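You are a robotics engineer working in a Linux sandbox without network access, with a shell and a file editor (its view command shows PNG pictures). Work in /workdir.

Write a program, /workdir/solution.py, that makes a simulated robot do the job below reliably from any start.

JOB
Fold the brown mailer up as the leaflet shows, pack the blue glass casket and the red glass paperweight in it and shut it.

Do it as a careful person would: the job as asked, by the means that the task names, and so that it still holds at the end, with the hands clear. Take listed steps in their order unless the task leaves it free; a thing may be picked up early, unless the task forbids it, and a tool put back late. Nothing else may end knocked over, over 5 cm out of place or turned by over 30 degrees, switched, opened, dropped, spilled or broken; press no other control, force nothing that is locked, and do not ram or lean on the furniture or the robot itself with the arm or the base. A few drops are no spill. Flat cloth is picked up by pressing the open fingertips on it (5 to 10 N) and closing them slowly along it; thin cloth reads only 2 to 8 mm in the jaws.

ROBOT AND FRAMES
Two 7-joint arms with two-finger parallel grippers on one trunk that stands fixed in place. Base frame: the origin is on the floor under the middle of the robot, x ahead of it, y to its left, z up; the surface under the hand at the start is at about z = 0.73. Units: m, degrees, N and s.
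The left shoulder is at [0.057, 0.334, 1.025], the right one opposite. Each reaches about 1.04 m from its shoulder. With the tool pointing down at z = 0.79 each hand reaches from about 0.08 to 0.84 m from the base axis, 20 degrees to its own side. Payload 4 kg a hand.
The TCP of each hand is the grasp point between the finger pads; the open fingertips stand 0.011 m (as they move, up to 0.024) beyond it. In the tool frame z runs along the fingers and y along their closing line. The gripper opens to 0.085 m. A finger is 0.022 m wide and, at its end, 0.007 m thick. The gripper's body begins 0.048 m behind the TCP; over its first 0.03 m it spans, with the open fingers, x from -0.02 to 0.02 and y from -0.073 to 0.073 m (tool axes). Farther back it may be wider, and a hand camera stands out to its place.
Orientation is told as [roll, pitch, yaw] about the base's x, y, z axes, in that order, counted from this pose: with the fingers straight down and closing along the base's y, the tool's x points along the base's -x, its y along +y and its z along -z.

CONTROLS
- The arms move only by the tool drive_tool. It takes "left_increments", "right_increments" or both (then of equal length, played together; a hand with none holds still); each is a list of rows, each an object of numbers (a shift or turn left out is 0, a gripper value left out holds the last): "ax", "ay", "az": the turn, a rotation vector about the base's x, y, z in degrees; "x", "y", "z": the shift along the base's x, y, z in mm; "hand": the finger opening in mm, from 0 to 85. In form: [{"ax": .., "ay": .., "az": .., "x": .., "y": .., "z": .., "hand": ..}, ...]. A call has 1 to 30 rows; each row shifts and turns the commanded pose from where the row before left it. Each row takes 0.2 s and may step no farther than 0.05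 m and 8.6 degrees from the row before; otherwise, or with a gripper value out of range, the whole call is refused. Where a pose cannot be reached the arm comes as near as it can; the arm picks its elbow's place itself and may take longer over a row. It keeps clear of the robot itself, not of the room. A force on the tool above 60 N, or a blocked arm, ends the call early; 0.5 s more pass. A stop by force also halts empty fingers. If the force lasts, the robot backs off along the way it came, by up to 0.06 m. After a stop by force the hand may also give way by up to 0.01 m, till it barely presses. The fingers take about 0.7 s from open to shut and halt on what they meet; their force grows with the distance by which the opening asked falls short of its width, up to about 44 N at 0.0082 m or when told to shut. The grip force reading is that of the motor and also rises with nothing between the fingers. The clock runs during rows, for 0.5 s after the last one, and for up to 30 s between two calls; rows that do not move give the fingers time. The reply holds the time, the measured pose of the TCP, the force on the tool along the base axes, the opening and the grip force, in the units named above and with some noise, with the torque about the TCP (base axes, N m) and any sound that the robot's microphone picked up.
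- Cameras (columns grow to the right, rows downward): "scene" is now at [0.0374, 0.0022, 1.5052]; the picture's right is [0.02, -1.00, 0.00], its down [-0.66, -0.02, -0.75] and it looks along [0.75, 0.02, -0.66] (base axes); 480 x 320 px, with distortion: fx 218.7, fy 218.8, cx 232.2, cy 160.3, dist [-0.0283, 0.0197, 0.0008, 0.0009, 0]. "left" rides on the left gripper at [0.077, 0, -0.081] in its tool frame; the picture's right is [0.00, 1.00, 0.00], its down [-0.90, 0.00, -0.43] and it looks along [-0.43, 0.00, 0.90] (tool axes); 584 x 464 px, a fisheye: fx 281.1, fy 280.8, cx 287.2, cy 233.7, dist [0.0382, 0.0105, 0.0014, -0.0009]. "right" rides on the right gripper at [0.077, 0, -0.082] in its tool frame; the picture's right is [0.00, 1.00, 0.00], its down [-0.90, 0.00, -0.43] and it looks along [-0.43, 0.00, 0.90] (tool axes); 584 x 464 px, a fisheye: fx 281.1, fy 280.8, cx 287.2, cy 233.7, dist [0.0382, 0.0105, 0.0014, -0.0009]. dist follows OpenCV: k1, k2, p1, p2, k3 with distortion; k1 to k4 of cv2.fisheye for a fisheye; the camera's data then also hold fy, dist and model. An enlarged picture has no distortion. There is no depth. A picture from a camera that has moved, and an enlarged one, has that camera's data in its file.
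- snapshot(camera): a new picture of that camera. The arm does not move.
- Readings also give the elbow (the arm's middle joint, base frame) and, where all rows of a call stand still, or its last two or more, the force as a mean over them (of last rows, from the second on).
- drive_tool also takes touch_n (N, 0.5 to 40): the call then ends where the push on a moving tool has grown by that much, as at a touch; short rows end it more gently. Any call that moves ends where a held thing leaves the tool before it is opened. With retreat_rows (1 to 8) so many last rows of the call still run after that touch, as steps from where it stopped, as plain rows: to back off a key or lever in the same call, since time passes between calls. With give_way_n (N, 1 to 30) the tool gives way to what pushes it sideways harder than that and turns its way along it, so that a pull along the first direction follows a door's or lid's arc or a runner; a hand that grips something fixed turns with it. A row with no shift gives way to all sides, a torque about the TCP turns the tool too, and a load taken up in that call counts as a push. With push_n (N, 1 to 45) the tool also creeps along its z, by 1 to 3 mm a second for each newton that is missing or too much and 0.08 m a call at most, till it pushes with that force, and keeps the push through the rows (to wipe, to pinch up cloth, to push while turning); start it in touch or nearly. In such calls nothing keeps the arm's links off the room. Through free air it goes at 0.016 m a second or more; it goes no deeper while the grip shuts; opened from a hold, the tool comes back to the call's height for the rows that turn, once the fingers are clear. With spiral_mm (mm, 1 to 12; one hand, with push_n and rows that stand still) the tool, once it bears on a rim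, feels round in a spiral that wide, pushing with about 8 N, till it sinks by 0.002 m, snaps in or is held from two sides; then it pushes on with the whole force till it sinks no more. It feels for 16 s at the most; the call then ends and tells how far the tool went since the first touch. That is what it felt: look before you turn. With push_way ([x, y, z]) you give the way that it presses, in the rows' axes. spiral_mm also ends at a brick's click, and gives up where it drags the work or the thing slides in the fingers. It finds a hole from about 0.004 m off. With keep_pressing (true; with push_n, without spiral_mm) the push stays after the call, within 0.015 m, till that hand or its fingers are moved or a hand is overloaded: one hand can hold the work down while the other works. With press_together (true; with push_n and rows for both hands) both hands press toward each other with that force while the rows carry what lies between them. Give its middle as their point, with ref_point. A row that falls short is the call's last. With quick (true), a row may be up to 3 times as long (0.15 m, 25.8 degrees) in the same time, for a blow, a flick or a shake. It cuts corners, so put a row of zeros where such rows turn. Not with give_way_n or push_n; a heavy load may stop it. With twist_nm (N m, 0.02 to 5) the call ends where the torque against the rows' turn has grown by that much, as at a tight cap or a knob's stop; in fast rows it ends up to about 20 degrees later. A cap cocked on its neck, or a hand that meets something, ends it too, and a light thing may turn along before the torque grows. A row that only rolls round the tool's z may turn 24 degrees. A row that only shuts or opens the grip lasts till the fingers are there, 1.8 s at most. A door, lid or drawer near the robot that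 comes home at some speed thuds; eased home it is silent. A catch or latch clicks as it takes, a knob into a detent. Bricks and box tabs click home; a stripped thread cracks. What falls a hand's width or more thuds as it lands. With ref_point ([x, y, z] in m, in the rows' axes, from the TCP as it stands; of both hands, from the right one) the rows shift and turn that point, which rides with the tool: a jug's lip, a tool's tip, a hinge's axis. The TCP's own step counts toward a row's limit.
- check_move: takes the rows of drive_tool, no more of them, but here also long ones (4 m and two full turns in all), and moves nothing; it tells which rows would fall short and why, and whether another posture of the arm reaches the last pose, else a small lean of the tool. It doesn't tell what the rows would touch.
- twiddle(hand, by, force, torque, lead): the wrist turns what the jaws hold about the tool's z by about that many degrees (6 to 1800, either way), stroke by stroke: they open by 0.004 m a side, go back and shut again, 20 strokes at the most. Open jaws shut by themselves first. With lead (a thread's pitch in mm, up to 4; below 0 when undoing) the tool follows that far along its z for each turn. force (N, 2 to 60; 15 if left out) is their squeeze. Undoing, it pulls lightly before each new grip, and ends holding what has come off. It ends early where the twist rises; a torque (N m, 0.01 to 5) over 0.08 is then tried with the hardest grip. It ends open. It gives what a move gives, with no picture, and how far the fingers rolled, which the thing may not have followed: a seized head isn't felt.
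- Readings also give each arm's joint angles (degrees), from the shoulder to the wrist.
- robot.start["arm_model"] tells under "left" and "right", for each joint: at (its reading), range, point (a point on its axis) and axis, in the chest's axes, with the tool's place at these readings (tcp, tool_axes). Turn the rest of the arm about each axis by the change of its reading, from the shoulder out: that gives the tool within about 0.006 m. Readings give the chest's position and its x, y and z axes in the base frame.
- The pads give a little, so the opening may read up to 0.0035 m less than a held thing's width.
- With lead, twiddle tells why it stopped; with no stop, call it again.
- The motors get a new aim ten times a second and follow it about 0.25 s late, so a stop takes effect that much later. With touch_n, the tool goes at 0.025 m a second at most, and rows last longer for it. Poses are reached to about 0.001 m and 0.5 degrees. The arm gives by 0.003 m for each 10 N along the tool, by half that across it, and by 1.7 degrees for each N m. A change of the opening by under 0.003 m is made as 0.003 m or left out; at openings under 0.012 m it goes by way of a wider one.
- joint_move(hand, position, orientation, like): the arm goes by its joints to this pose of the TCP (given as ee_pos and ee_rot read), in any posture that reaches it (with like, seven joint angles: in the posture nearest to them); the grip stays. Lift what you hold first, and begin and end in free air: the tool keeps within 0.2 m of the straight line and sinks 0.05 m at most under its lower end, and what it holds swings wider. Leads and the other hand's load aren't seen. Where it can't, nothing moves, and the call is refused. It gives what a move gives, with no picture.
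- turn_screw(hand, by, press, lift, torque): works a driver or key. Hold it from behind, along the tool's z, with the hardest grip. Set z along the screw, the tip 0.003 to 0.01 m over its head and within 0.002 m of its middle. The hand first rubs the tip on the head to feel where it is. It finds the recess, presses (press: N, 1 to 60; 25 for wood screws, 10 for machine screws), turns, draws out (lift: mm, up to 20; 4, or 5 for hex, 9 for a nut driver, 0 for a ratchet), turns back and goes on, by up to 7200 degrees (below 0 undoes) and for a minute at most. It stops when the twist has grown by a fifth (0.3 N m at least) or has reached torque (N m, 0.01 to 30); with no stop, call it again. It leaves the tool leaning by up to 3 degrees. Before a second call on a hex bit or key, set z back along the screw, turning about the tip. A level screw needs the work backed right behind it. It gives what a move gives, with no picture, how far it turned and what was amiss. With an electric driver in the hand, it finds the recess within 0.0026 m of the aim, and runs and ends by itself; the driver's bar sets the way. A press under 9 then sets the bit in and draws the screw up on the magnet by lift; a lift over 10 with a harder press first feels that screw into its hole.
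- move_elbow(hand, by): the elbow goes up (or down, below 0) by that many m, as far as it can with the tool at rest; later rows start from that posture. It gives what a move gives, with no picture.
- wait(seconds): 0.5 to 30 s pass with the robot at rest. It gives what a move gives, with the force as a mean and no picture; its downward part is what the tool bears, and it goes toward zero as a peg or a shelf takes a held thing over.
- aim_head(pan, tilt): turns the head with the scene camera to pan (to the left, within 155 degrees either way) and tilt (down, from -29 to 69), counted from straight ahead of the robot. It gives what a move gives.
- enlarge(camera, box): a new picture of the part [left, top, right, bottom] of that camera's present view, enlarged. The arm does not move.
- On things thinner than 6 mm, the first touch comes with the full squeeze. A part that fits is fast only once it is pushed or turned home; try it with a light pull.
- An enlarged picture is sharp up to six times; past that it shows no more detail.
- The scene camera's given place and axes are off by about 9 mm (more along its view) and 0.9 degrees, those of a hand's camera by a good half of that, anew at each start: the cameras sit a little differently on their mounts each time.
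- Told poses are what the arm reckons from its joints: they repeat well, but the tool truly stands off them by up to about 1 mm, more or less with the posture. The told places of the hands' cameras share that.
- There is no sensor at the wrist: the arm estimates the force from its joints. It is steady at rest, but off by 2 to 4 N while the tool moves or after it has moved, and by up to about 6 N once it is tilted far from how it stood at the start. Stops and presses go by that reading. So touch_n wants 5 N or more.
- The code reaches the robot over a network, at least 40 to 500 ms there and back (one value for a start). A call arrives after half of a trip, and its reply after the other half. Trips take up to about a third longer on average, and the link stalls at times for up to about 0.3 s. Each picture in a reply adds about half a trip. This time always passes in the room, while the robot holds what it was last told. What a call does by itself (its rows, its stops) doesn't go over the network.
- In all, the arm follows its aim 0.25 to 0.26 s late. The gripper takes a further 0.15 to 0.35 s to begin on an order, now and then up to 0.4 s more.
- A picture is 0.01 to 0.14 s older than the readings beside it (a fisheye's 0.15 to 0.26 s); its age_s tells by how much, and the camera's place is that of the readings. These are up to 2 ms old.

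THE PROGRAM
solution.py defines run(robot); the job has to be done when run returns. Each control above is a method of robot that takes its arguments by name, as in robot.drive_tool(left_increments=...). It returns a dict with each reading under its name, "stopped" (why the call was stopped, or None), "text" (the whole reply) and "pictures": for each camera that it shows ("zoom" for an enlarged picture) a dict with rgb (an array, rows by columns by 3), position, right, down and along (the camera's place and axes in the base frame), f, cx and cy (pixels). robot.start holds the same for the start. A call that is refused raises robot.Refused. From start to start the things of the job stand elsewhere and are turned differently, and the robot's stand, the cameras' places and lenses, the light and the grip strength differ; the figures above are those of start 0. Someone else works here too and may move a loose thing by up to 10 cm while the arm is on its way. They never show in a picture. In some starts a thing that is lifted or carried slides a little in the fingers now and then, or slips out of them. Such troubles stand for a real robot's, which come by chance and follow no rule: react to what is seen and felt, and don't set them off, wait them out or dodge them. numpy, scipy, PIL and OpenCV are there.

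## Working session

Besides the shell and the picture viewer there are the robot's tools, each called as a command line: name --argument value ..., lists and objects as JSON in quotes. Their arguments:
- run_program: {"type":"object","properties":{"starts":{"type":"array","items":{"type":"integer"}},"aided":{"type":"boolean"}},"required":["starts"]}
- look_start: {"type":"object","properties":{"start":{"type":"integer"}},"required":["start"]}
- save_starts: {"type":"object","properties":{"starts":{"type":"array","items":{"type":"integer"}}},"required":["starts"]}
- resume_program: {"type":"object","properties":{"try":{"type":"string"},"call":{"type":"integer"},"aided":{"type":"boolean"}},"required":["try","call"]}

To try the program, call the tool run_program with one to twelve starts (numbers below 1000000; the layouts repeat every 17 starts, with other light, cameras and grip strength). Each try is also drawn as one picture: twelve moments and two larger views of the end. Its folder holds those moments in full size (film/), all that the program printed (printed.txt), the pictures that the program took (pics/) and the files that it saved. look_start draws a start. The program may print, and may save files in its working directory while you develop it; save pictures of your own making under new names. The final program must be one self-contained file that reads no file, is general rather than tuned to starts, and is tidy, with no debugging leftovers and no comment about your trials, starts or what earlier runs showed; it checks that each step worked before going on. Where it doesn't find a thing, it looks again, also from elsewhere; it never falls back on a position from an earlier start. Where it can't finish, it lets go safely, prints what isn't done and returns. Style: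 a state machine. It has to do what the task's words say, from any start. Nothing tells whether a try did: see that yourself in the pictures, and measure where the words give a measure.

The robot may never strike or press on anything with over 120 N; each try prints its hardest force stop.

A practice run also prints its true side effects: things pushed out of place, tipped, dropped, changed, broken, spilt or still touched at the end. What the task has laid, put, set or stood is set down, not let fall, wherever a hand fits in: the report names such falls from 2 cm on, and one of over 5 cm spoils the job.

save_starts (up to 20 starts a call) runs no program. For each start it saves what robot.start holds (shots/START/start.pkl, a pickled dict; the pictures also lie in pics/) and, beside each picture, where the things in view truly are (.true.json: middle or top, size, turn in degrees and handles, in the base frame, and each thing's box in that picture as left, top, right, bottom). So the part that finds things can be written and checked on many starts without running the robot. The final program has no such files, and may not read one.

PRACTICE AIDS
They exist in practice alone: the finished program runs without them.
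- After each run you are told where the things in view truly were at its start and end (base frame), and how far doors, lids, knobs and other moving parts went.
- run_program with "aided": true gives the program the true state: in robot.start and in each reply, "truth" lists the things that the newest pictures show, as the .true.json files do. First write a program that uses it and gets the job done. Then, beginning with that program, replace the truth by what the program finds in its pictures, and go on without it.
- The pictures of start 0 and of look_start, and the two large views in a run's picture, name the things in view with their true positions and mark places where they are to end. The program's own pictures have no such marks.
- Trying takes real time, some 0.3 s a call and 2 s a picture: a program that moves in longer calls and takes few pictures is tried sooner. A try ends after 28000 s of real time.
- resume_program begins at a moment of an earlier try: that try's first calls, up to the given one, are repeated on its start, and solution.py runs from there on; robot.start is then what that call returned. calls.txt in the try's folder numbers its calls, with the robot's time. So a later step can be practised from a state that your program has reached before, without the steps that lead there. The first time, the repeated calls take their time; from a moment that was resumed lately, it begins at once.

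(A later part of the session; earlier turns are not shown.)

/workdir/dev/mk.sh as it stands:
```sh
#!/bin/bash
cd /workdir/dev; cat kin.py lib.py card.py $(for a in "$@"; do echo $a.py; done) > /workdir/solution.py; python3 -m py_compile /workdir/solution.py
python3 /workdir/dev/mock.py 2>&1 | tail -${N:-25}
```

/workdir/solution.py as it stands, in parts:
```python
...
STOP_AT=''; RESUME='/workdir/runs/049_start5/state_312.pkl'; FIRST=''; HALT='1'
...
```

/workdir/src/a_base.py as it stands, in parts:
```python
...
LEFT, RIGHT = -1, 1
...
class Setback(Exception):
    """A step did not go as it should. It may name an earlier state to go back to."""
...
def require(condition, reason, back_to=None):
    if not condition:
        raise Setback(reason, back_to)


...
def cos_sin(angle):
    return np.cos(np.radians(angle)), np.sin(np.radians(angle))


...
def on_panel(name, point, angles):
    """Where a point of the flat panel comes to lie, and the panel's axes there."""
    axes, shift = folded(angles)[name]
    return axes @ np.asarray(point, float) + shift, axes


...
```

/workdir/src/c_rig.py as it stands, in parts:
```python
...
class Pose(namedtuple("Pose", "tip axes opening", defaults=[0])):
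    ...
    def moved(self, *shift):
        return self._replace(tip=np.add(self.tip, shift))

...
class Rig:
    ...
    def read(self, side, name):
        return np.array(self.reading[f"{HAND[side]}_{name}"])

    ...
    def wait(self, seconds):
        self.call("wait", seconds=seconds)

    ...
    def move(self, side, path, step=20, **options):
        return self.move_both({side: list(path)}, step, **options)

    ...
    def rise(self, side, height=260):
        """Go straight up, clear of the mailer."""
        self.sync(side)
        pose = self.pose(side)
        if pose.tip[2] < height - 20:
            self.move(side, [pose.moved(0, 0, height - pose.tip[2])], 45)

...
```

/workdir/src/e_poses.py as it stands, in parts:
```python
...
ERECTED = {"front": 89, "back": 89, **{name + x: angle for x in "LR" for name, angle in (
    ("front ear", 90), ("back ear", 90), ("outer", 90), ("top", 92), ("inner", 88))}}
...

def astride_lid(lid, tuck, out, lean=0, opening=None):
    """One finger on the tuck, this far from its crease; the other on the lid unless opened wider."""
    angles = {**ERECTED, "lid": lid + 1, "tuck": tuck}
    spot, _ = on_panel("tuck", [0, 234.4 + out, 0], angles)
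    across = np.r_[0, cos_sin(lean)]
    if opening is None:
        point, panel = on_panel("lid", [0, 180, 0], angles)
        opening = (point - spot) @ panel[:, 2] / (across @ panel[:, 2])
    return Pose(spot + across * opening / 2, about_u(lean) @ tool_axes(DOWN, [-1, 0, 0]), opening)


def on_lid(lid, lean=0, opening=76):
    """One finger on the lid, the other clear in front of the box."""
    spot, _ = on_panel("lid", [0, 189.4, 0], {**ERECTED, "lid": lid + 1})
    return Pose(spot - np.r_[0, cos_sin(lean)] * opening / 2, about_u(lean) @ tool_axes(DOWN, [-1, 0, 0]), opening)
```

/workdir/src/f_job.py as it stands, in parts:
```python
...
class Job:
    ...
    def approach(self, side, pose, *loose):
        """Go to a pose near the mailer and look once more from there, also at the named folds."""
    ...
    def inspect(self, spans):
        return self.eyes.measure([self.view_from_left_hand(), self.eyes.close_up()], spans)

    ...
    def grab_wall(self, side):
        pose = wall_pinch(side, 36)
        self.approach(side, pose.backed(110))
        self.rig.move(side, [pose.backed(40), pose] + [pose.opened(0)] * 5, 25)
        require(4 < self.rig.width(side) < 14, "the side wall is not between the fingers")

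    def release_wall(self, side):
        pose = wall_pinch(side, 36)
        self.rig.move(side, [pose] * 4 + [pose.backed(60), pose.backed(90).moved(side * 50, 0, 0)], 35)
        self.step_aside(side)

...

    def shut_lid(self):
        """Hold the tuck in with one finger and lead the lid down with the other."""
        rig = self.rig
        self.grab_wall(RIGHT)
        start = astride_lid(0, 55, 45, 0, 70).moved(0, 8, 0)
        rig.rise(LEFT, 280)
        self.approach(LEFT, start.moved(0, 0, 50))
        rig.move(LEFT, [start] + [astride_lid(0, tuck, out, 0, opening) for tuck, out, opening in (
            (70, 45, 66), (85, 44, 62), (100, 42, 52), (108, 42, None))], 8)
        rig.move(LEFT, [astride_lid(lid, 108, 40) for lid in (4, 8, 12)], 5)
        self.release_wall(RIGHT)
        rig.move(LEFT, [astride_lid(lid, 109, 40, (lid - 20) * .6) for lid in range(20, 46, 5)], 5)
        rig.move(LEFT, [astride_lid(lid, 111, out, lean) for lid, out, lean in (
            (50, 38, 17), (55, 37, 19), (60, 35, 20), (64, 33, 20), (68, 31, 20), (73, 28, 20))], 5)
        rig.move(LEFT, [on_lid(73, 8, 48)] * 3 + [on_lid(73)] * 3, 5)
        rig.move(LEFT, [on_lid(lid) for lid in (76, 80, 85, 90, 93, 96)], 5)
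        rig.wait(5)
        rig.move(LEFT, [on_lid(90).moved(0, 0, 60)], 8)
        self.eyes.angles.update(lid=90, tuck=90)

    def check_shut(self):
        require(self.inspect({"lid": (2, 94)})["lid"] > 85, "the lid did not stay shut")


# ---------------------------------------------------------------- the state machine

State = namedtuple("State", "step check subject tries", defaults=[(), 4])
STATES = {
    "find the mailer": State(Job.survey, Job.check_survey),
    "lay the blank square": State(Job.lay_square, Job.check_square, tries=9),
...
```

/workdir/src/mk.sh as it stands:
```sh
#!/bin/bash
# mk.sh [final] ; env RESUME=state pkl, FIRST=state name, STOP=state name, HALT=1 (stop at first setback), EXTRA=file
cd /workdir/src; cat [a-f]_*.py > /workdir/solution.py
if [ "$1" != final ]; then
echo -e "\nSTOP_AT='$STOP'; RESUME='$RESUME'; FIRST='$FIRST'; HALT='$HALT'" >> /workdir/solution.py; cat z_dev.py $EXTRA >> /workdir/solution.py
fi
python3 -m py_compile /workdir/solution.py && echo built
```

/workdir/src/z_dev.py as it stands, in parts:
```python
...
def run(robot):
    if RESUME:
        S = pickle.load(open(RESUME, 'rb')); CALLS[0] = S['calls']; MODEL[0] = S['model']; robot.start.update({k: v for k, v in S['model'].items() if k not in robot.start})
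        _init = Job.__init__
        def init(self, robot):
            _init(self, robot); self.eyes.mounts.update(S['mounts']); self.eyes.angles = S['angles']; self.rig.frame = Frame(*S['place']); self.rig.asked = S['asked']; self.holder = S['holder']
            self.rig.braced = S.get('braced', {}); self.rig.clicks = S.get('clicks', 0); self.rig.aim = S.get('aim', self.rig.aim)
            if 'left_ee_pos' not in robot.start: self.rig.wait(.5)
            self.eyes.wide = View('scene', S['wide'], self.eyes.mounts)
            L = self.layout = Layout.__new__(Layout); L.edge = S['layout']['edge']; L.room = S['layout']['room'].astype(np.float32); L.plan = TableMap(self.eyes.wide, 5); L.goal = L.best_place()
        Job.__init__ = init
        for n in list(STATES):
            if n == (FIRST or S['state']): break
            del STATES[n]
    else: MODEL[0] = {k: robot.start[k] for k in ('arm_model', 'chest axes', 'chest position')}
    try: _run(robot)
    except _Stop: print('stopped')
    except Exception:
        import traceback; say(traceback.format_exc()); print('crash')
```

View /workdir/runs/051_start5/film.png

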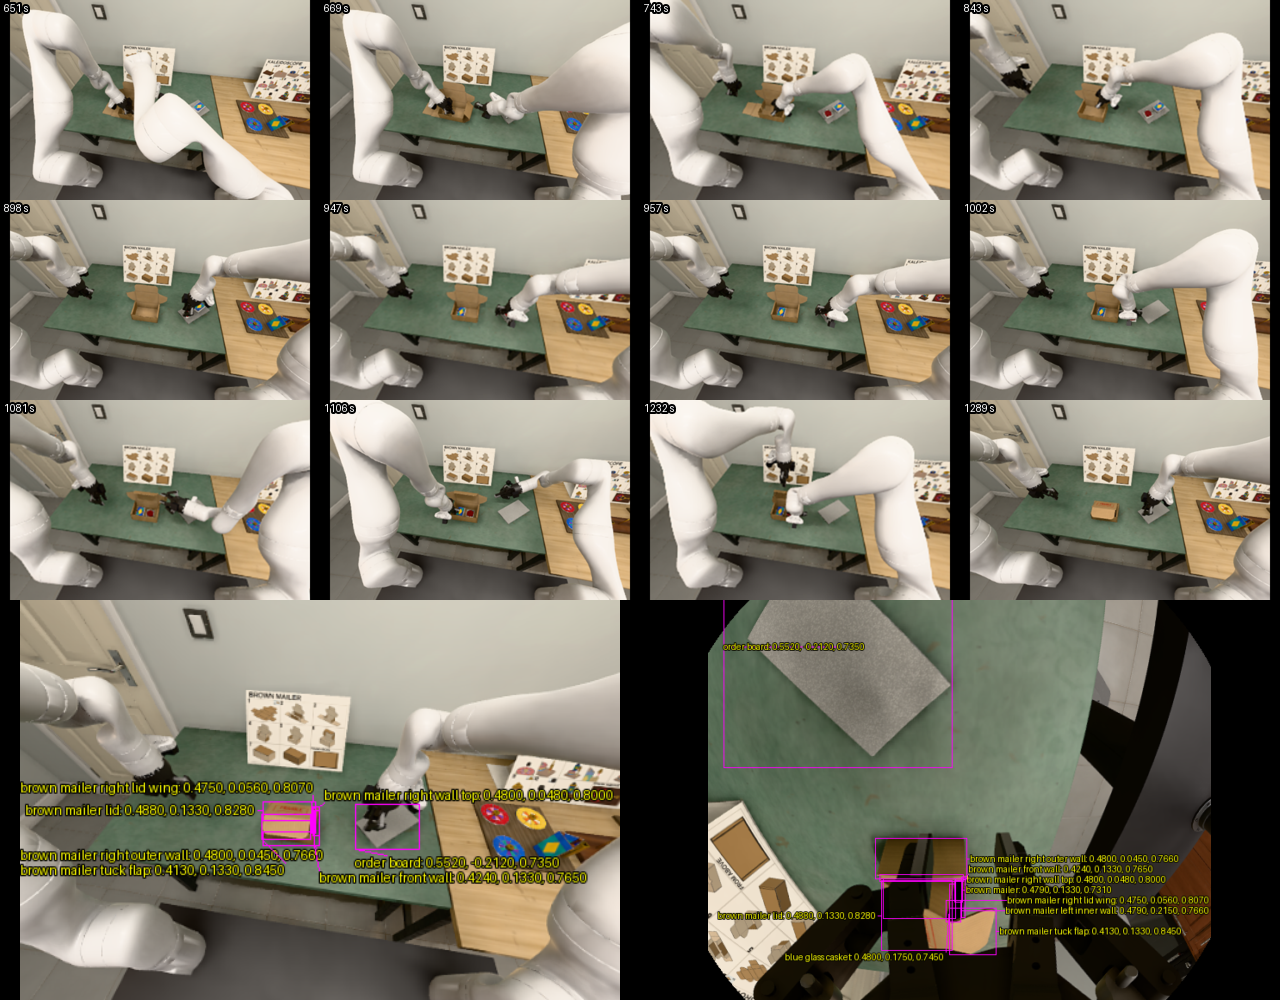

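```bash
cd /workdir; python3 - <<'EOF'
import re
p='src/f_job.py'; s=open(p).read()
a=s.index("    def shut_lid(self):"); b=s.index("    def check_shut(self):")
s=s[:a]+'''    def shut_lid(self):
        """Hold the tuck in with one finger and lead the lid down with the other."""
        rig, lid = self.rig, self.eyes.angles.get("lid", 0)
        fresh = lid < 12
        if fresh:
            self.grab_wall(RIGHT)
        start = astride_lid(lid, self.eyes.angles["tuck"] - 4, 70).moved(0, 8, 0)
        rig.rise(LEFT, 280)
        self.approach(LEFT, start.moved(0, 0, 50))
        rig.move(LEFT, [start, astride_lid(lid, 72, 66), astride_lid(lid, 85, 62),
                        astride_lid(min(lid, 44), 100, 52), astride_lid(min(lid, 42), 108)], 8)
        if fresh:
            rig.move(LEFT, [astride_lid(angle, 108) for angle in (4, 8, 12)], 5)
            self.release_wall(RIGHT)
        rig.move(LEFT, [astride_lid(angle, 112) for angle in range(20, 41, 5) if angle > lid], 5)
        for tuck in (116, 121, 126):
            rig.move(LEFT, [astride_lid(45, tuck)] * 4, 5)
            blocked = rig.move(LEFT, [astride_lid(angle, tuck) for angle in (50, 55, 60, 64, 67)], 5, touch_n=12)
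            if not blocked:
                break
        require(not blocked, "the tuck does not pass inside the front wall")
        rig.move(LEFT, [astride_lid(70, 113), astride_lid(73, 111)], 5)
        rig.move(LEFT, [on_lid(73, 8, 48)] * 3 + [on_lid(73)] * 3, 5)
        rig.move(LEFT, [on_lid(angle) for angle in (76, 80, 85, 90, 93, 96)], 5)
        rig.wait(5)
        rig.move(LEFT, [on_lid(90).moved(0, 0, 60)], 8)
        self.eyes.angles.update(lid=90, tuck=90)

'''+s[b:]
s=s.replace('''        require(self.inspect({"lid": (2, 94)})["lid"] > 85, "the lid did not stay shut")
''','''        if self.inspect({"lid": (2, 94)})["lid"] < 85:
            self.inspect({"tuck": (40, 100), "lid": (2, 94)})
            raise Setback("the lid did not stay shut")
''')
open(p,'w').write(s)
p='src/e_poses.py'; s=open(p).read()
a=s.index("def astride_lid("); b=s.index("    across = np.r_[0, cos_sin(lean)]")
s=s[:a]+'''def astride_lid(lid, tuck, opening=None):
    """One finger on the tuck, the other on the lid unless opened wider."""
    angles, lean = {**ERECTED, "lid": lid + 1, "tuck": tuck}, np.interp(lid, [20, 55], [0, 20])
    out = np.interp(tuck, [70, 100], [45, 42]) - np.interp(lid, [0, 45, 60, 73], [0, 2, 7, 14])
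    spot, _ = on_panel("tuck", [0, 234.4 + out, 0], angles)
'''+s[b:]
open(p,'w').write(s)
p='src/z_dev.py'; s=open(p).read()
s=s.replace("    if RESUME:\n","    global STOP_AT\n    if RESUME and robot.start['time_s'] > 1:\n        STOP_AT = ''\n")
open(p,'w').write(s)
EOF
tail -3 runs/051_start5/calls.txt; ls runs/051_start5/state*; head -3 runs/051_start5/calls.txt; grep -n "rows\b" src/c_rig.py | head -3
```

```text
603 1287.6 s drive_tool
604 1287.8 s enlarge
605 1288.3 s snapshot
runs/051_start5/state_312.pkl
runs/051_start5/state_344.pkl
runs/051_start5/state_366.pkl
runs/051_start5/state_378.pkl
runs/051_start5/state_408.pkl
runs/051_start5/state_427.pkl
runs/051_start5/state_460.pkl
runs/051_start5/state_497.pkl
runs/051_start5/state_519.pkl
runs/051_start5/state_547.pkl
runs/051_start5/state_573.pkl
1 9.9 s joint_move
2 17.1 s joint_move
3 18.5 s aim_head
152:    def rows(self, paths, step, turn):
154:        rows, heading = {side: [] for side in paths}, []
168:                rows[side] += [row] * count
```

```bash
cd /workdir; RESUME=/workdir/runs/051_start5/state_573.pkl STOP="lift a wing" src/mk.sh
```

```text
built
```

run_program --starts '[0,1,2,16]' --aided true

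```text
start 0: the program ran to its end; ended at 280 s after 132 calls; force stops 0; side effects: none; picture: runs/052_start0/film.png
truly, at the start (base frame, m): brown mailer middle [0.591, 0.221, 0.731], turned -39.0 degrees; blue glass casket middle [0.654, -0.046, 0.752], turned -48.0 degrees; brown mailer inside top [0.593, 0.224, 0.733], turned -39.0 degrees; red glass paperweight middle [0.569, -0.108, 0.75], turned -150.0 degrees; kaleidoscope barrel middle [0.599, -0.652, 0.795], turned -82.0 degrees; brown mailer left wall top middle [0.467, 0.322, 0.731], turned to 0.0 degrees (shut 90.0, open 0.0); brown mailer left outer wall middle [0.496, 0.298, 0.731], turned to -0.0 degrees (shut 90.0, open 0.0); brown mailer left inner wall middle [0.438, 0.345, 0.731], turned to 0.0 degrees (shut 90.0, open 0.0); brown mailer left front ear middle [0.449, 0.221, 0.731], turned to -0.0 degrees (shut 90.0, open 0.0); blue glass wheel middle [0.601, -0.516, 0.748], turned 90.0 degrees; brown mailer left back ear middle [0.562, 0.36, 0.731], turned to 0.0 degrees (shut 90.0, open 0.0); brown mailer front wall middle [0.534, 0.151, 0.731], turned to 0.0 degrees (shut 90.0, open 0.0); wheel board middle [0.673, -0.58, 0.741], turned -90.0 degrees; brown mailer back wall middle [0.648, 0.291, 0.731], turned to -0.0 degrees (shut 90.0, open 0.0); brown mailer left lid wing middle [0.625, 0.425, 0.731], turned to 0.0 degrees (shut 90.0, open 0.0); brown mailer lid middle [0.704, 0.36, 0.731], turned to -0.0 degrees (shut 90.0, open 0.0)
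truly, at the end (base frame, m): brown mailer middle [0.475, 0.23, 0.732], turned -87.0 degrees; blue glass casket middle [0.654, -0.046, 0.752], turned -48.0 degrees; brown mailer inside top [0.479, 0.23, 0.733], turned -87.0 degrees; red glass paperweight middle [0.569, -0.108, 0.75], turned -150.0 degrees; brown mailer left inner wall middle [0.463, 0.426, 0.732], turned to -0.0 degrees (shut 90.0, open 0.0); brown mailer left wall top middle [0.465, 0.39, 0.732], turned to 0.0 degrees (shut 90.0, open 0.0); brown mailer left outer wall middle [0.468, 0.352, 0.732], turned to -0.0 degrees (shut 90.0, open 0.0); brown mailer left front ear middle [0.379, 0.335, 0.732], turned to 0.0 degrees (shut 90.0, open 0.0); blue glass wheel middle [0.601, -0.516, 0.748], turned 90.0 degrees; brown mailer left back ear middle [0.557, 0.345, 0.732], turned to 0.0 degrees (shut 90.0, open 0.0); kaleidoscope barrel middle [0.599, -0.652, 0.795], turned -82.0 degrees; brown mailer front wall middle [0.385, 0.225, 0.731], turned to 0.0 degrees (shut 90.0, open 0.0); brown mailer left lid wing middle [0.648, 0.343, 0.732], turned to 0.0 degrees (shut 90.0, open 0.0); wheel board middle [0.673, -0.58, 0.741], turned -90.0 degrees; brown mailer back wall middle [0.565, 0.235, 0.732], turned to -0.0 degrees (shut 90.0, open 0.0)
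truly, parts that move: brown mailer left wall top turns from 90 (shut) to 0 (open) degrees: 0 at the start, 0 to 0 on the way, 0 at the end; brown mailer left outer wall turns from 90 (shut) to 0 (open) degrees: -0 at the start, -0 to -0 on the way, -0 at the end; brown mailer left inner wall turns from 90 (shut) to 0 (open) degrees: 0 at the start, 0 to 0 on the way, -0 at the end; brown mailer left front ear turns from 90 (shut) to 0 (open) degrees: -0 at the start, -0 to -0 on the way, 0 at the end; brown mailer left back ear turns from 90 (shut) to 0 (open) degrees: 0 at the start, -0.1 to 0.1 on the way, 0 at the end; brown mailer front wall turns from 90 (shut) to 0 (open) degrees: 0 at the start, -0.2 to 0 on the way, 0 at the end; brown mailer back wall turns from 90 (shut) to 0 (open) degrees: -0 at the start, -0 to 0.1 on the way, -0 at the end; brown mailer left lid wing turns from 90 (shut) to 0 (open) degrees: 0 at the start, 0 to 0 on the way, 0 at the end
lay the blank square: the blank does not yet lie square within reach
lay the blank square: the blank does not yet lie square within reach
lay the blank square: the blank does not yet lie square within reach
lay the blank square: the blank does not yet lie square within reach
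lay the blank square: the blank does not yet lie square within reach
lay the blank square: the blank does not yet lie square within reach
lay the blank square: the blank does not yet lie square within reach
lay the blank square: the blank does not yet lie square within reach
lay the blank square: the blank does not yet lie square within reach
Not done: lay the blank square, lift a wing, raise the back wall, raise the front wall, set the back wall, flatten the wing, set the front wall, fold the left ears, fold the right ears, square the walls, lift the right side, crease the right side, roll the right side in, lift the left side, crease the left side, roll the left side in, draw the box near, pack the casket, pack the paperweight, fold the tuck, fold the right wing, fold the left wing, shut the lid

start 1: the program ran to its end; ended at 171 s after 82 calls; force stops 0; side effects: none; picture: runs/052_start1/film.png
truly, at the start (base frame, m): brown mailer middle [0.595, 0.282, 0.731], turned -95.0 degrees; blue glass casket middle [0.717, -0.137, 0.752], turned 73.0 degrees; brown mailer inside top [0.599, 0.281, 0.733], turned -95.0 degrees; red glass paperweight middle [0.813, -0.178, 0.75], turned -29.0 degrees; brown mailer left front ear middle [0.517, 0.4, 0.731], turned to -0.0 degrees (shut 90.0, open 0.0); brown mailer front wall middle [0.505, 0.29, 0.731], turned to 0.0 degrees (shut 90.0, open 0.0); brown mailer left outer wall middle [0.607, 0.404, 0.731], turned to -0.0 degrees (shut 90.0, open 0.0); brown mailer left wall top middle [0.61, 0.441, 0.731], turned to 0.0 degrees (shut 90.0, open 0.0); brown mailer left inner wall middle [0.614, 0.477, 0.731], turned to 0.0 degrees (shut 90.0, open 0.0); brown mailer left back ear middle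 [0.694, 0.383, 0.731], turned to 0.0 degrees (shut 90.0, open 0.0); brown mailer right front ear middle [0.496, 0.18, 0.731], turned to -0.0 degrees (shut 90.0, open 0.0); brown mailer back wall middle [0.685, 0.273, 0.731], turned to -0.0 degrees (shut 90.0, open 0.0); brown mailer right outer wall middle [0.584, 0.16, 0.731], turned to -0.0 degrees (shut 90.0, open 0.0); brown mailer right wall top middle [0.58, 0.123, 0.731], turned to 0.0 degrees (shut 90.0, open 0.0); brown mailer right back ear middle [0.673, 0.164, 0.731], turned to 0.0 degrees (shut 90.0, open 0.0); brown mailer left lid wing middle [0.783, 0.367, 0.731], turned to 0.0 degrees (shut 90.0, open 0.0)
truly, at the end (base frame, m): brown mailer middle [0.595, 0.282, 0.731], turned -95.0 degrees; blue glass casket middle [0.717, -0.137, 0.752], turned 73.0 degrees; brown mailer inside top [0.599, 0.281, 0.733], turned -95.0 degrees; red glass paperweight middle [0.813, -0.178, 0.75], turned -29.0 degrees; brown mailer left front ear middle [0.517, 0.4, 0.731], turned to -0.0 degrees (shut 90.0, open 0.0); brown mailer left inner wall middle [0.614, 0.477, 0.731], turned to 0.0 degrees (shut 90.0, open 0.0); brown mailer left wall top middle [0.61, 0.441, 0.731], turned to 0.0 degrees (shut 90.0, open 0.0); brown mailer left outer wall middle [0.607, 0.404, 0.731], turned to -0.0 degrees (shut 90.0, open 0.0); brown mailer front wall middle [0.505, 0.29, 0.731], turned to 0.0 degrees (shut 90.0, open 0.0); brown mailer left back ear middle [0.694, 0.383, 0.731], turned to 0.0 degrees (shut 90.0, open 0.0); blue glass wheel middle [0.701, -0.566, 0.748], turned 90.0 degrees
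truly, parts that move: brown mailer left front ear turns from 90 (shut) to 0 (open) degrees: -0 at the start, -0 to -0 on the way, -0 at the end; brown mailer front wall turns from 90 (shut) to 0 (open) degrees: 0 at the start, 0 to 0 on the way, 0 at the end; brown mailer left outer wall turns from 90 (shut) to 0 (open) degrees: -0 at the start, -0 to -0 on the way, -0 at the end; brown mailer left wall top turns from 90 (shut) to 0 (open) degrees: 0 at the start, 0 to 0 on the way, 0 at the end; brown mailer left inner wall turns from 90 (shut) to 0 (open) degrees: 0 at the start, 0 to 0 on the way, 0 at the end; brown mailer left back ear turns from 90 (shut) to 0 (open) degrees: 0 at the start, 0 to 0 on the way, 0 at the end; brown mailer right front ear turns from 90 (shut) to 0 (open) degrees: -0 at the start, -0 to -0 on the way, -0 at the end; brown mailer back wall turns from 90 (shut) to 0 (open) degrees: -0 at the start, -0 to -0 on the way, -0 at the end
find the mailer: the pictures of the mailer do not agree
find the mailer: the flat mailer has not been measured
find the mailer: the pictures of the mailer do not agree
find the mailer: the flat mailer has not been measured
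find the mailer: the pictures of the mailer do not agree
find the mailer: the flat mailer has not been measured
find the mailer: the pictures of the mailer do not agree
find the mailer: the flat mailer has not been measured
Not done: find the mailer, lay the blank square, lift a wing, raise the back wall, raise the front wall, set the back wall, flatten the wing, set the front wall, fold the left ears, fold the right ears, square the walls, lift the right side, crease the right side, roll the right side in, lift the left side, crease the left side, roll the left side in, draw the box near, pack the casket, pack the paperweight, fold the tuck, fold the right wing, fold the left wing, shut the lid

start 2: the program ran to its end; ended at 83 s after 36 calls; force stops 0; side effects: none; picture: runs/052_start2/film.png
truly, at the start (base frame, m): brown mailer middle [0.585, 0.074, 0.731], turned -53.0 degrees; blue glass casket middle [0.665, -0.267, 0.752], turned 1.0 degrees; brown mailer inside top [0.588, 0.077, 0.733], turned -53.0 degrees; red glass paperweight middle [0.656, -0.372, 0.75], turned -101.0 degrees; order board middle [0.661, -0.312, 0.735], turned -5.0 degrees; brown mailer left outer wall middle [0.511, 0.172, 0.731], turned to -0.0 degrees (shut 90.0, open 0.0); brown mailer left front ear middle [0.447, 0.108, 0.731], turned to -0.0 degrees (shut 90.0, open 0.0); brown mailer left wall top middle [0.488, 0.202, 0.731], turned to 0.0 degrees (shut 90.0, open 0.0); brown mailer front wall middle [0.513, 0.02, 0.731], turned to 0.0 degrees (shut 90.0, open 0.0); brown mailer left back ear middle [0.589, 0.216, 0.731], turned to 0.0 degrees (shut 90.0, open 0.0); brown mailer left inner wall middle [0.466, 0.231, 0.731], turned to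 0.0 degrees (shut 90.0, open 0.0); brown mailer back wall middle [0.657, 0.129, 0.731], turned to -0.0 degrees (shut 90.0, open 0.0); brown mailer right front ear middle [0.581, -0.067, 0.731], turned to -0.0 degrees (shut 90.0, open 0.0); brown mailer right outer wall middle [0.659, -0.023, 0.731], turned to -0.0 degrees (shut 90.0, open 0.0); brown mailer left lid wing middle [0.666, 0.264, 0.731], turned to 0.0 degrees (shut 90.0, open 0.0); brown mailer lid middle [0.728, 0.183, 0.731], turned to -0.0 degrees (shut 90.0, open 0.0)
truly, at the end (base frame, m): brown mailer middle [0.485, 0.201, 0.732], turned -86.0 degrees; blue glass casket middle [0.665, -0.267, 0.752], turned 1.0 degrees; brown mailer inside top [0.489, 0.201, 0.733], turned -86.0 degrees; red glass paperweight middle [0.656, -0.372, 0.75], turned -101.0 degrees; brown mailer left inner wall middle [0.471, 0.397, 0.732], turned to 0.0 degrees (shut 90.0, open 0.0); brown mailer left wall top middle [0.474, 0.36, 0.731], turned to 0.0 degrees (shut 90.0, open 0.0); brown mailer left outer wall middle [0.476, 0.323, 0.732], turned to -0.0 degrees (shut 90.0, open 0.0); brown mailer left front ear middle [0.388, 0.304, 0.732], turned to 0.0 degrees (shut 90.0, open 0.0); brown mailer left back ear middle [0.566, 0.317, 0.732], turned to 0.0 degrees (shut 90.0, open 0.0); order board middle [0.661, -0.312, 0.735], turned -5.0 degrees; brown mailer left lid wing middle [0.657, 0.315, 0.732], turned to 0.0 degrees (shut 90.0, open 0.0); brown mailer front wall middle [0.395, 0.194, 0.732], turned to -0.0 degrees (shut 90.0, open 0.0)
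truly, parts that move: brown mailer left outer wall turns from 90 (shut) to 0 (open) degrees: -0 at the start, -0 to -0 on the way, -0 at the end; brown mailer left front ear turns from 90 (shut) to 0 (open) degrees: -0 at the start, -0 to -0 on the way, 0 at the end; brown mailer left wall top turns from 90 (shut) to 0 (open) degrees: 0 at the start, 0 to 0 on the way, 0 at the end; brown mailer front wall turns from 90 (shut) to 0 (open) degrees: 0 at the start, 0 to 0 on the way, -0 at the end; brown mailer left back ear turns from 90 (shut) to 0 (open) degrees: 0 at the start, 0 to 0.1 on the way, 0 at the end; brown mailer left inner wall turns from 90 (shut) to 0 (open) degrees: 0 at the start, 0 to 0 on the way, 0 at the end; brown mailer back wall turns from 90 (shut) to 0 (open) degrees: -0 at the start, -0 to -0 on the way, -0 at the end; brown mailer right front ear turns from 90 (shut) to 0 (open) degrees: -0 at the start, -0 to -0 on the way, 0 at the end
stopped

start 16: the program ran to its end; ended at 151 s after 78 calls; force stops 0; side effects: none; picture: runs/052_start16/film.png
truly, at the start (base frame, m): brown mailer middle [0.631, 0.063, 0.731], turned 38.0 degrees; blue glass casket middle [0.618, -0.272, 0.752], turned -128.0 degrees; brown mailer inside top [0.628, 0.066, 0.733], turned 38.0 degrees; red glass paperweight middle [0.543, -0.198, 0.75], turned 130.0 degrees; brown mailer lid middle [0.522, 0.206, 0.731], turned to -0.0 degrees (shut 90.0, open 0.0); brown mailer back wall middle [0.576, 0.135, 0.731], turned to -0.0 degrees (shut 90.0, open 0.0); brown mailer left lid wing middle [0.441, 0.143, 0.731], turned to 0.0 degrees (shut 90.0, open 0.0); brown mailer left back ear middle [0.489, 0.067, 0.731], turned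 to 0.0 degrees (shut 90.0, open 0.0); brown mailer tuck flap middle [0.47, 0.273, 0.731], turned to -0.0 degrees (shut 90.0, open 0.0); order board middle [0.586, -0.24, 0.735], turned -134.0 degrees; brown mailer right lid wing middle [0.603, 0.268, 0.731], turned to 0.0 degrees (shut 90.0, open 0.0); brown mailer right back ear middle [0.664, 0.201, 0.731], turned to 0.0 degrees (shut 90.0, open 0.0); brown mailer left outer wall middle [0.534, -0.011, 0.731], turned to -0.0 degrees (shut 90.0, open 0.0); brown mailer left wall top middle [0.504, -0.034, 0.731], turned to 0.0 degrees (shut 90.0, open 0.0); brown mailer right outer wall middle [0.728, 0.138, 0.731], turned to -0.0 degrees (shut 90.0, open 0.0); brown mailer left inner wall middle [0.475, -0.056, 0.731], turned to 0.0 degrees (shut 90.0, open 0.0)
truly, at the end (base frame, m): brown mailer middle [0.473, 0.198, 0.732], turned -85.0 degrees; blue glass casket middle [0.618, -0.272, 0.752], turned -128.0 degrees; brown mailer inside top [0.477, 0.198, 0.733], turned -85.0 degrees; red glass paperweight middle [0.543, -0.198, 0.75], turned 130.0 degrees; brown mailer left inner wall middle [0.455, 0.394, 0.732], turned to -0.3 degrees (shut 90.0, open 0.0); brown mailer left wall top middle [0.459, 0.357, 0.732], turned to -0.2 degrees (shut 90.0, open 0.0); brown mailer left outer wall middle [0.462, 0.32, 0.732], turned to 0.2 degrees (shut 90.0, open 0.0); brown mailer left front ear middle [0.374, 0.299, 0.731], turned to 0.0 degrees (shut 90.0, open 0.0); order board middle [0.586, -0.24, 0.735], turned -134.0 degrees; brown mailer left back ear middle [0.552, 0.315, 0.732], turned to 0.0 degrees (shut 90.0, open 0.0); brown mailer left lid wing middle [0.642, 0.316, 0.732], turned to 0.1 degrees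 (shut 90.0, open 0.0); brown mailer front wall middle [0.383, 0.19, 0.731], turned to -0.0 degrees (shut 90.0, open 0.0)
truly, parts that move: brown mailer lid turns from 90 (shut) to 0 (open) degrees: -0 at the start, -0 to 0.1 on the way, 0.1 at the end; brown mailer back wall turns from 90 (shut) to 0 (open) degrees: -0 at the start, -0.2 to -0 on the way, -0 at the end; brown mailer left lid wing turns from 90 (shut) to 0 (open) degrees: 0 at the start, 0 to 0.1 on the way, 0.1 at the end; brown mailer left back ear turns from 90 (shut) to 0 (open) degrees: 0 at the start, 0 to 0.3 on the way, 0 at the end; brown mailer tuck flap turns from 90 (shut) to 0 (open) degrees: -0 at the start, -0 to -0 on the way, 0 at the end; brown mailer right lid wing turns from 90 (shut) to 0 (open) degrees: 0 at the start, 0 to 0.1 on the way, 0.1 at the end; brown mailer right back ear turns from 90 (shut) to 0 (open) degrees: 0 at the start, 0 to 0.1 on the way, 0.1 at the end; brown mailer left outer wall turns from 90 (shut) to 0 (open) degrees: -0 at the start, -0.1 to 0.3 on the way, 0.2 at the end
lay the blank square: the blank does not yet lie square within reach
lay the blank square: the blank does not yet lie square within reach
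lay the blank square: the blank does not yet lie square within reach
stopped
```

```bash
cd /workdir; for d in runs/052*; do echo $d; ls -l --time-style=full-iso $d/state_000.pkl $d/log.txt | cut -c30-; grep -E "^(STATE|SEE|CAL|FAIL|THING|Trace)" $d/log.txt | cut -c1-200; done
```

```text
runs/052_start0
 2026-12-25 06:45:44.009286931 +0000 runs/052_start0/log.txt
 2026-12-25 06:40:12.599203341 +0000 runs/052_start0/state_000.pkl
STATE find the mailer call 0 try 1
CAL [591.2 221.3 -39.5] [ 0.2  0.3 -0.5] (1342, 0.9955489614243324) [ 4.1 -3.1 -6.1 -0.1 -0.8 -0.4] [ 6.6  4.8 -6.4  0.1 -0.3 -0.5] [ 4.7  5.8 -6.1  0.6  0.3 -0.4]
STATE lay the blank square call 23 try 1 goal [470 230 -88] edge 380.0
SEE 1 lay_square:1177 at [591.  221.  -39.4] moved [-0.1 -0.3  0.1] err [ 0.  -0.  -0.4] n=531 q=0.95 
SEE 2 check_square:1191 at [491.3 223.2 -77.5] moved [21.3 -6.8 10.5] err [ 1.3  1.2 -0.5] n=269 q=0.92 
FAIL lay the blank square check_square Setback('the blank does not yet lie square within reach')
STATE lay the blank square call 36 try 2 goal [470 230 -88] edge 380.0
SEE 3 lay_square:1177 at [490.5 222.9 -77.4] moved [-0.8 -0.3  0.1] err [ 0.5  0.9 -0.4] n=456 q=0.84 
SEE 4 check_square:1191 at [477.7 230.8 -86.3] moved [7.7 0.8 1.7] err [ 0.7  0.8 -0.3] n=255 q=0.84 
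FAIL lay the blank square check_square Setback('the blank does not yet lie square within reach')
STATE lay the blank square call 48 try 3 goal [470 230 -88] edge 380.0
SEE 5 lay_square:1177 at [477.  230.6 -86.3] moved [-0.7 -0.2 -0. ] err [-0.   0.6 -0.3] n=455 q=0.83 
SEE 6 check_square:1191 at [477.4 232.  -86.5] moved [7.4 2.  1.5] err [ 1.4  1.  -0.5] n=256 q=0.84 
FAIL lay the blank square check_square Setback('the blank does not yet lie square within reach')
STATE lay the blank square call 60 try 4 goal [470 230 -88] edge 380.0
SEE 7 lay_square:1177 at [476.6 231.9 -86.5] moved [-0.8 -0.1  0. ] err [ 0.6  0.9 -0.5] n=440 q=0.82 
SEE 8 check_square:1191 at [477.4 230.9 -86.7] moved [7.4 0.9 1.3] err [ 1.4  0.9 -0.7] n=254 q=0.84 
FAIL lay the blank square check_square Setback('the blank does not yet lie square within reach')
STATE lay the blank square call 72 try 5 goal [470 230 -88] edge 380.0
SEE 9 lay_square:1177 at [476.6 230.9 -86.7] moved [-0.8  0.   0. ] err [ 0.6  0.9 -0.7] n=431 q=0.81 
SEE 10 check_square:1191 at [476.4 230.7 -86.4] moved [6.4 0.7 1.6] err [ 1.4  0.7 -0.4] n=253 q=0.84 
FAIL lay the blank square check_square Setback('the blank does not yet lie square within reach')
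STATE lay the blank square call 84 try 6 goal [470 230 -88] edge 380.0
SEE 11 lay_square:1177 at [475.7 230.4 -86.4] moved [-0.7 -0.3  0. ] err [ 0.7  0.4 -0.4] n=449 q=0.81 
SEE 12 check_square:1191 at [476.  232.3 -86.9] moved [6.  2.3 1.1] err [1.  0.3 0.1] n=255 q=0.84 
FAIL lay the blank square check_square Setback('the blank does not yet lie square within reach')
STATE lay the blank square call 96 try 7 goal [470 230 -88] edge 380.0
SEE 13 lay_square:1177 at [475.1 232.2 -86.9] moved [-0.9 -0.1  0. ] err [0.1 0.2 0.1] n=443 q=0.81 
SEE 14 check_square:1191 at [475.9 230.8 -87. ] moved [5.9 0.8 1. ] err [0.9 0.8 0. ] n=254 q=0.84 
FAIL lay the blank square check_square Setback('the blank does not yet lie square within reach')
STATE lay the blank square call 108 try 8 goal [470 230 -88] edge 380.0
SEE 15 lay_square:1177 at [475.1 230.5 -86.9] moved [-0.8 -0.3  0. ] err [0.1 0.5 0.1] n=443 q=0.82 
SEE 16 check_square:1191 at [475.9 230.7 -87. ] moved [5.9 0.7 1. ] err [0.9 0.7 0. ] n=254 q=0.84 
FAIL lay the blank square check_square Setback('the blank does not yet lie square within reach')
STATE lay the blank square call 120 try 9 goal [470 230 -88] edge 380.0
SEE 17 lay_square:1177 at [475.1 230.6 -86.9] moved [-0.8 -0.2  0. ] err [0.1 0.6 0.1] n=440 q=0.81 
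SEE 18 check_square:1191 at [475.8 230.7 -87. ] moved [5.9 0.7 1. ] err [0.8 0.7 0. ] n=254 q=0.84 
FAIL lay the blank square check_square Setback('the blank does not yet lie square within reach')
runs/052_start1
 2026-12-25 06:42:42.405279271 +0000 runs/052_start1/log.txt
 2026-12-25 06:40:13.401720975 +0000 runs/052_start1/state_000.pkl
STATE find the mailer call 0 try 1
FAIL find the mailer survey Setback('the pictures of the mailer do not agree')
FAIL find the mailer check_survey Setback('the flat mailer has not been measured')
STATE find the mailer call 22 try 2
FAIL find the mailer survey Setback('the pictures of the mailer do not agree')
FAIL find the mailer check_survey Setback('the flat mailer has not been measured')
STATE find the mailer call 42 try 3
FAIL find the mailer survey Setback('the pictures of the mailer do not agree')
FAIL find the mailer check_survey Setback('the flat mailer has not been measured')
STATE find the mailer call 62 try 4
FAIL find the mailer survey Setback('the pictures of the mailer do not agree')
FAIL find the mailer check_survey Setback('the flat mailer has not been measured')
runs/052_start16
 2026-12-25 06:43:22.151186379 +0000 runs/052_start16/log.txt
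 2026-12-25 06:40:15.098789849 +0000 runs/052_start16/state_000.pkl
STATE find the mailer call 0 try 1
CAL [630.2  64.3  36.4] [-0.8  1.3 -1.6] (1275, 0.9762633996937213) [  2.4 -19.6   5.2  -0.2  -0.6  -0.8] [-0.2  6.4 19.6 -0.2  0.  -0.2] [-3.1 -5.2 -1.4 -0.5  0.4 -0.5]
STATE lay the blank square call 23 try 1 goal [480 200 -88] edge 420.0
SEE 1 lay_square:1177 at [629.9  65.   36.6] moved [-0.2  0.6  0.2] err [-1.1  2.  -1.4] n=495 q=0.84 
SEE 2 check_square:1191 at [585.3  77.4   5.3] moved [ 8.2 -2.5  6.1] err [-0.7  1.4 -0.7] n=270 q=0.95 
FAIL lay the blank square check_square Setback('the blank does not yet lie square within reach')
STATE lay the blank square call 35 try 2 goal [480 200 -88] edge 420.0
SEE 3 lay_square:1177 at [585.6  78.1   5.4] moved [0.3 0.6 0.1] err [-0.4  2.1 -0.6] n=623 q=0.81 
SEE 4 check_square:1191 at [580.6  81.4   2.4] moved [1.9 0.4 1.6] err [-0.4  1.4 -0.6] n=268 q=0.94 
FAIL lay the blank square check_square Setback('the blank does not yet lie square within reach')
STATE lay the blank square call 48 try 3 goal [480 200 -88] edge 420.0
SEE 5 lay_square:1177 at [581.2  81.3   2.8] moved [ 0.6 -0.1  0.4] err [ 0.2  1.3 -0.2] n=554 q=0.72 
SEE 6 check_square:1191 at [495.2 152.4 -52.4] moved [ 15.2 -47.6  35.6] err [ 1.2  3.4 -1.4] n=427 q=0.77 
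FAIL lay the blank square check_square Setback('the blank does not yet lie square within reach')
STATE lay the blank square call 64 try 4 goal [480 200 -88] edge 420.0
SEE 7 lay_square:1177 at [495.  152.1 -52.2] moved [-0.2 -0.4  0.1] err [ 1.   3.1 -1.2] n=527 q=0.67 
SEE 8 check_square:1191 at [475.6 200.8 -85.9] moved [-4.3  0.8  2.1] err [ 2.6  2.8 -0.9] n=426 q=0.74 
STATE lift a wing call 78 try 1
runs/052_start2
 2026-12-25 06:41:50.177256315 +0000 runs/052_start2/log.txt
 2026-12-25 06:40:13.831301623 +0000 runs/052_start2/state_000.pkl
STATE find the mailer call 0 try 1
CAL [585.6  75.5 -53.7] [ 0.6  1.5 -0.7] (1381, 0.9913854989231874) [ 12.1 -14.5  -7.6   0.1  -0.4  -0.4] [-0.6  1.5 -5.2  0.6  0.7 -0.8] [ 3.8 -3.3 -6.7  0.2  0.4 -0.8]
STATE lay the blank square call 23 try 1 goal [480 200 -88] edge 375.0
SEE 1 lay_square:1177 at [585.8  75.7 -53.5] moved [0.2 0.2 0.1] err [ 0.8  1.7 -0.5] n=537 q=0.83 
SEE 2 check_square:1191 at [487.8 202.7 -86.9] moved [7.8 2.7 1.1] err [ 2.8  1.7 -0.9] n=261 q=0.86 
STATE lift a wing call 36 try 1
```

```bash
cd /workdir; grep -v -E "^(FAIL|CAL)" runs/052_start16/log.txt | grep -E "lay_square|STATE" | grep -v SEE | cut -c1-200; sed -n '/call 23/,/call 36/p' runs/052_start0/log.txt | cut -c1-200; ls runs/052_start1/pics | head -20; head -20 runs/052_start1/log.txt | cut -c1-200
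```

```text
STATE find the mailer call 0 try 1
STATE lay the blank square call 23 try 1 goal [480 200 -88] edge 420.0
  lay_square:1176 59 l[151 66 131] F[-1 -2 0] w0 e1 q-12/10/79/-51 r[-150 -67 128] F[0 1 0] w0 e1 q-6/5/61/5 
  lay_square:1182 63 l[150 67 12] F[-2 -2 1] w0 e1 q-12/12/65/-53 r[-150 -67 12] F[0 1 -1] w0 e0 q-5/6/46/4 
  lay_square:1184 67 l[127 6 2] F[1 -1 6] w0 e2 q-18/19/66/-22 r[-193 81 2] F[0 -3 6] w0 e2 q5/-6/38/-38 
  lay_square:1185 70 l[127 6 199] F[-2 -1 1] w0 e2 q-18/16/94/-18 r[-193 82 200] F[0 1 0] w0 e0 q6/-3/66/-40 
  lay_square:1188 74 JM l[-183 458 245] F[1 -2 0] w0 e515 q-23/7/67/24 
  lay_square:1188 78 JM r[-191 -483 246] F[0 1 1] w0 e420 q10/-1/64/13 
STATE lay the blank square call 35 try 2 goal [480 200 -88] edge 420.0
  lay_square:1176 82 l[150 66 130] F[1 -1 0] w0 e1 q-18/16/82/-26 r[-149 -67 130] F[-1 0 0] w0 e1 q-7/5/56/-39 
  lay_square:1182 86 l[151 67 12] F[-1 -1 0] w0 e1 q-17/17/67/-26 r[-150 -68 11] F[0 1 2] w0 e1 q-5/6/39/-40 
  lay_square:1184 88 l[148 57 2] F[0 -2 2] w0 e2 q-17/17/66/-23 r[-160 -51 2] F[1 -1 4] w0 e3 q-4/5/38/-46 
  lay_square:1185 90 l[147 58 201] F[0 -1 0] w0 e2 q-19/16/94/-19 r[-162 -50 200] F[-1 0 1] w0 e1 q-5/3/66/-44 
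  lay_square:1188 94 JM l[-173 461 246] F[1 -2 0] w0 e511 q-22/6/67/25 
  lay_square:1188 97 JM r[-205 -478 246] F[0 1 0] w0 e418 q6/0/64/13 
STATE lay the blank square call 48 try 3 goal [480 200 -88] edge 420.0
  lay_square:1176 103 l[-150 67 130] F[-1 -2 1] w0 e1 q-27/16/50/-45 r[147 -70 133] F[-1 1 -1] w0 e2 q-12/11/73/61 
  lay_square:1176 104 ELBOW l[-150 67 130] F[-1 -1 1] w0 e1 q-18/11/49/-40 
  lay_square:1182 109 l[-150 67 12] F[0 -1 1] w0 e0 q-12/16/29/-45 r[145 -71 13] F[0 1 1] w0 e1 q-11/13/52/59 
  lay_square:1184 116 l[-84 242 0] F[1 -1 -1] w0 e66 q-31/41/35/22 r[-76 -85 2] F[2 -1 5] w0 e112 q2/-1/45/-5 
  lay_square:1184 119 l[-26 273 2] F[-3 -2 5] w0 e2 q-39/45/46/53 r[-168 -22 2] F[2 0 7] w0 e3 q10/-10/41/-36 
  lay_square:1185 121 l[-26 273 200] F[1 -2 0] w0 e1 q-52/30/71/64 r[-168 -21 200] F[-1 0 -1] w0 e1 q12/-7/69/-39 
  lay_square:1188 124 JM l[-342 -68 245] F[2 1 0] w0 e239 q-23/7/67/24 
  lay_square:1188 128 JM r[596 -121 245] F[-2 1 1] w0 e455 q7/-1/64/14 
STATE lay the blank square call 64 try 4 goal [480 200 -88] edge 420.0
  lay_square:1176 133 l[-146 71 130] F[1 0 0] w0 e1 q-18/10/47/-50 r[146 -70 131] F[0 0 -1] w0 e1 q-6/5/64/-1 
  lay_square:1182 137 l[-145 71 12] F[0 0 0] w0 e1 q-12/17/28/-57 r[146 -71 12] F[1 0 2] w0 e1 q-6/6/49/-1 
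  lay_square:1184 142 l[-124 160 0] F[2 -1 1] w0 e0 q-24/28/39/-23 r[30 -126 0] F[1 1 0] w0 e0 q4/-5/40/-41 feR=-3
  lay_square:1185 145 l[-124 160 200] F[2 0 0] w0 e0 q-33/18/67/-15 r[30 -125 199] F[-1 1 -1] w0 e1 q5/-3/68/-42 feR=-2
  lay_square:1188 148 JM l[-343 -69 246] F[3 1 0] w0 e246 q-24/7/67/24 
  lay_square:1188 151 JM r[596 -121 245] F[-1 1 1] w0 e455 q10/-1/64/13 
STATE lift a wing call 78 try 1
STATE lay the blank square call 23 try 1 goal [470 230 -88] edge 380.0
  lay_square:1176 61 l[-146 70 130] F[-1 0 2] w0 e1 q-14/9/53/-53 r[147 -70 130] F[-1 -1 0] w0 e2 q-8/7/75/14 
SEE 1 lay_square:1177 at [591.  221.  -39.4] moved [-0.1 -0.3  0.1] err [ 0.  -0.  -0.4] n=531 q=0.95 
  lay_square:1182 66 l[-146 71 12] F[-1 0 1] w0 e0 q-10/12/35/-56 r[146 -70 14] F[-1 -1 -1] w0 e1 q-7/8/60/13 
  lay_square:1184 72 l[-178 118 0] F[-1 0 2] w0 e47 q-19/24/37/-26 r[-15 -162 2] F[1 2 4] w0 e76 q0/0/52/-30 
  lay_square:1184 75 l[-141 87 2] F[-3 2 5] w0 e3 q-22/27/38/-19 r[-56 -225 2] F[1 4 4] w0 e3 q3/-3/42/-44 
  lay_square:1185 77 l[-142 87 201] F[0 -1 0] w0 e1 q-31/16/66/-10 r[-56 -227 200] F[-1 0 -1] w0 e1 q4/-2/69/-45 
  lay_square:1188 80 JM l[-313 -60 246] F[1 -1 0] w0 e217 q-23/7/67/24 
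  lay_square:1188 84 JM r[627 -112 245] F[-2 -1 -1] w0 e485 q9/-1/64/14 
SEE 2 check_square:1191 at [491.3 223.2 -77.5] moved [21.3 -6.8 10.5] err [ 1.3  1.2 -0.5] n=269 q=0.92 
FAIL lay the blank square check_square Setback('the blank does not yet lie square within reach')
STATE lay the blank square call 36 try 2 goal [470 230 -88] edge 380.0
000_left.json
000_left.png
000_right.json
000_right.png
000_scene.json
000_scene.png
006_scene.json
006_scene.png
011_left.json
011_left.png
015_left.json
015_left.png
020_right.json
020_right.png
025_right.json
025_right.png
028_scene.json
028_scene.png
029_zoom.json
029_zoom.png
STATE find the mailer call 0 try 1
  survey:1145 9 JM l[400 540 259] F[1 1 1] w85 e203 q-23/7/67/24 
  survey:1145 18 JM r[380 -400 259] F[2 1 -1] w85 e232 q0/0/65/12 
  survey:1147 23 l[-56 -32 254] F[-2 0 0] w85 e1 q-40/21/65/65 
  survey:1147 25 ELBOW l[-57 -32 255] F[-2 1 1] w85 e1 q-13/5/62/77 
  survey:1147 31 l[59 49 254] F[-2 -1 1] w85 e1 q22/-13/70/-71 
  survey:1147 38 JM l[-232 -223 259] F[-1 1 0] w85 e397 q-23/6/67/24 
  survey:1147 42 r[48 -87 239] F[-1 1 1] w85 e1 q-4/6/63/-83 
  survey:1147 48 r[128 67 232] F[0 1 -1] w85 e1 q-35/31/61/67 
  survey:1147 50 ELBOW r[128 66 232] F[-1 1 0] w85 e1 q-15/12/59/75 
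  survey:1147 55 JM r[705 -145 259] F[-1 1 2] w85 e612 q7/0/64/13 
FAIL find the mailer survey Setback('the pictures of the mailer do not agree')
FAIL find the mailer check_survey Setback('the flat mailer has not been measured')
STATE find the mailer call 22 try 2
  survey:1147 62 l[-57 -32 255] F[-2 -1 0] w85 e1 q-40/21/65/64 
  survey:1147 63 ELBOW l[-57 -32 254] F[-3 1 1] w85 e1 q-12/5/62/78 
  survey:1147 70 l[59 49 254] F[-1 0 0] w85 e0 q21/-13/70/-71 
  survey:1147 77 JM l[-232 -224 259] F[0 1 1] w85 e398 q-22/6/67/24 
  survey:1147 80 r[48 -88 238] F[0 1 2] w85 e1 q-3/5/62/-83 
  survey:1147 87 r[128 67 230] F[-1 1 -1] w85 e1 q-35/31/61/68 
```

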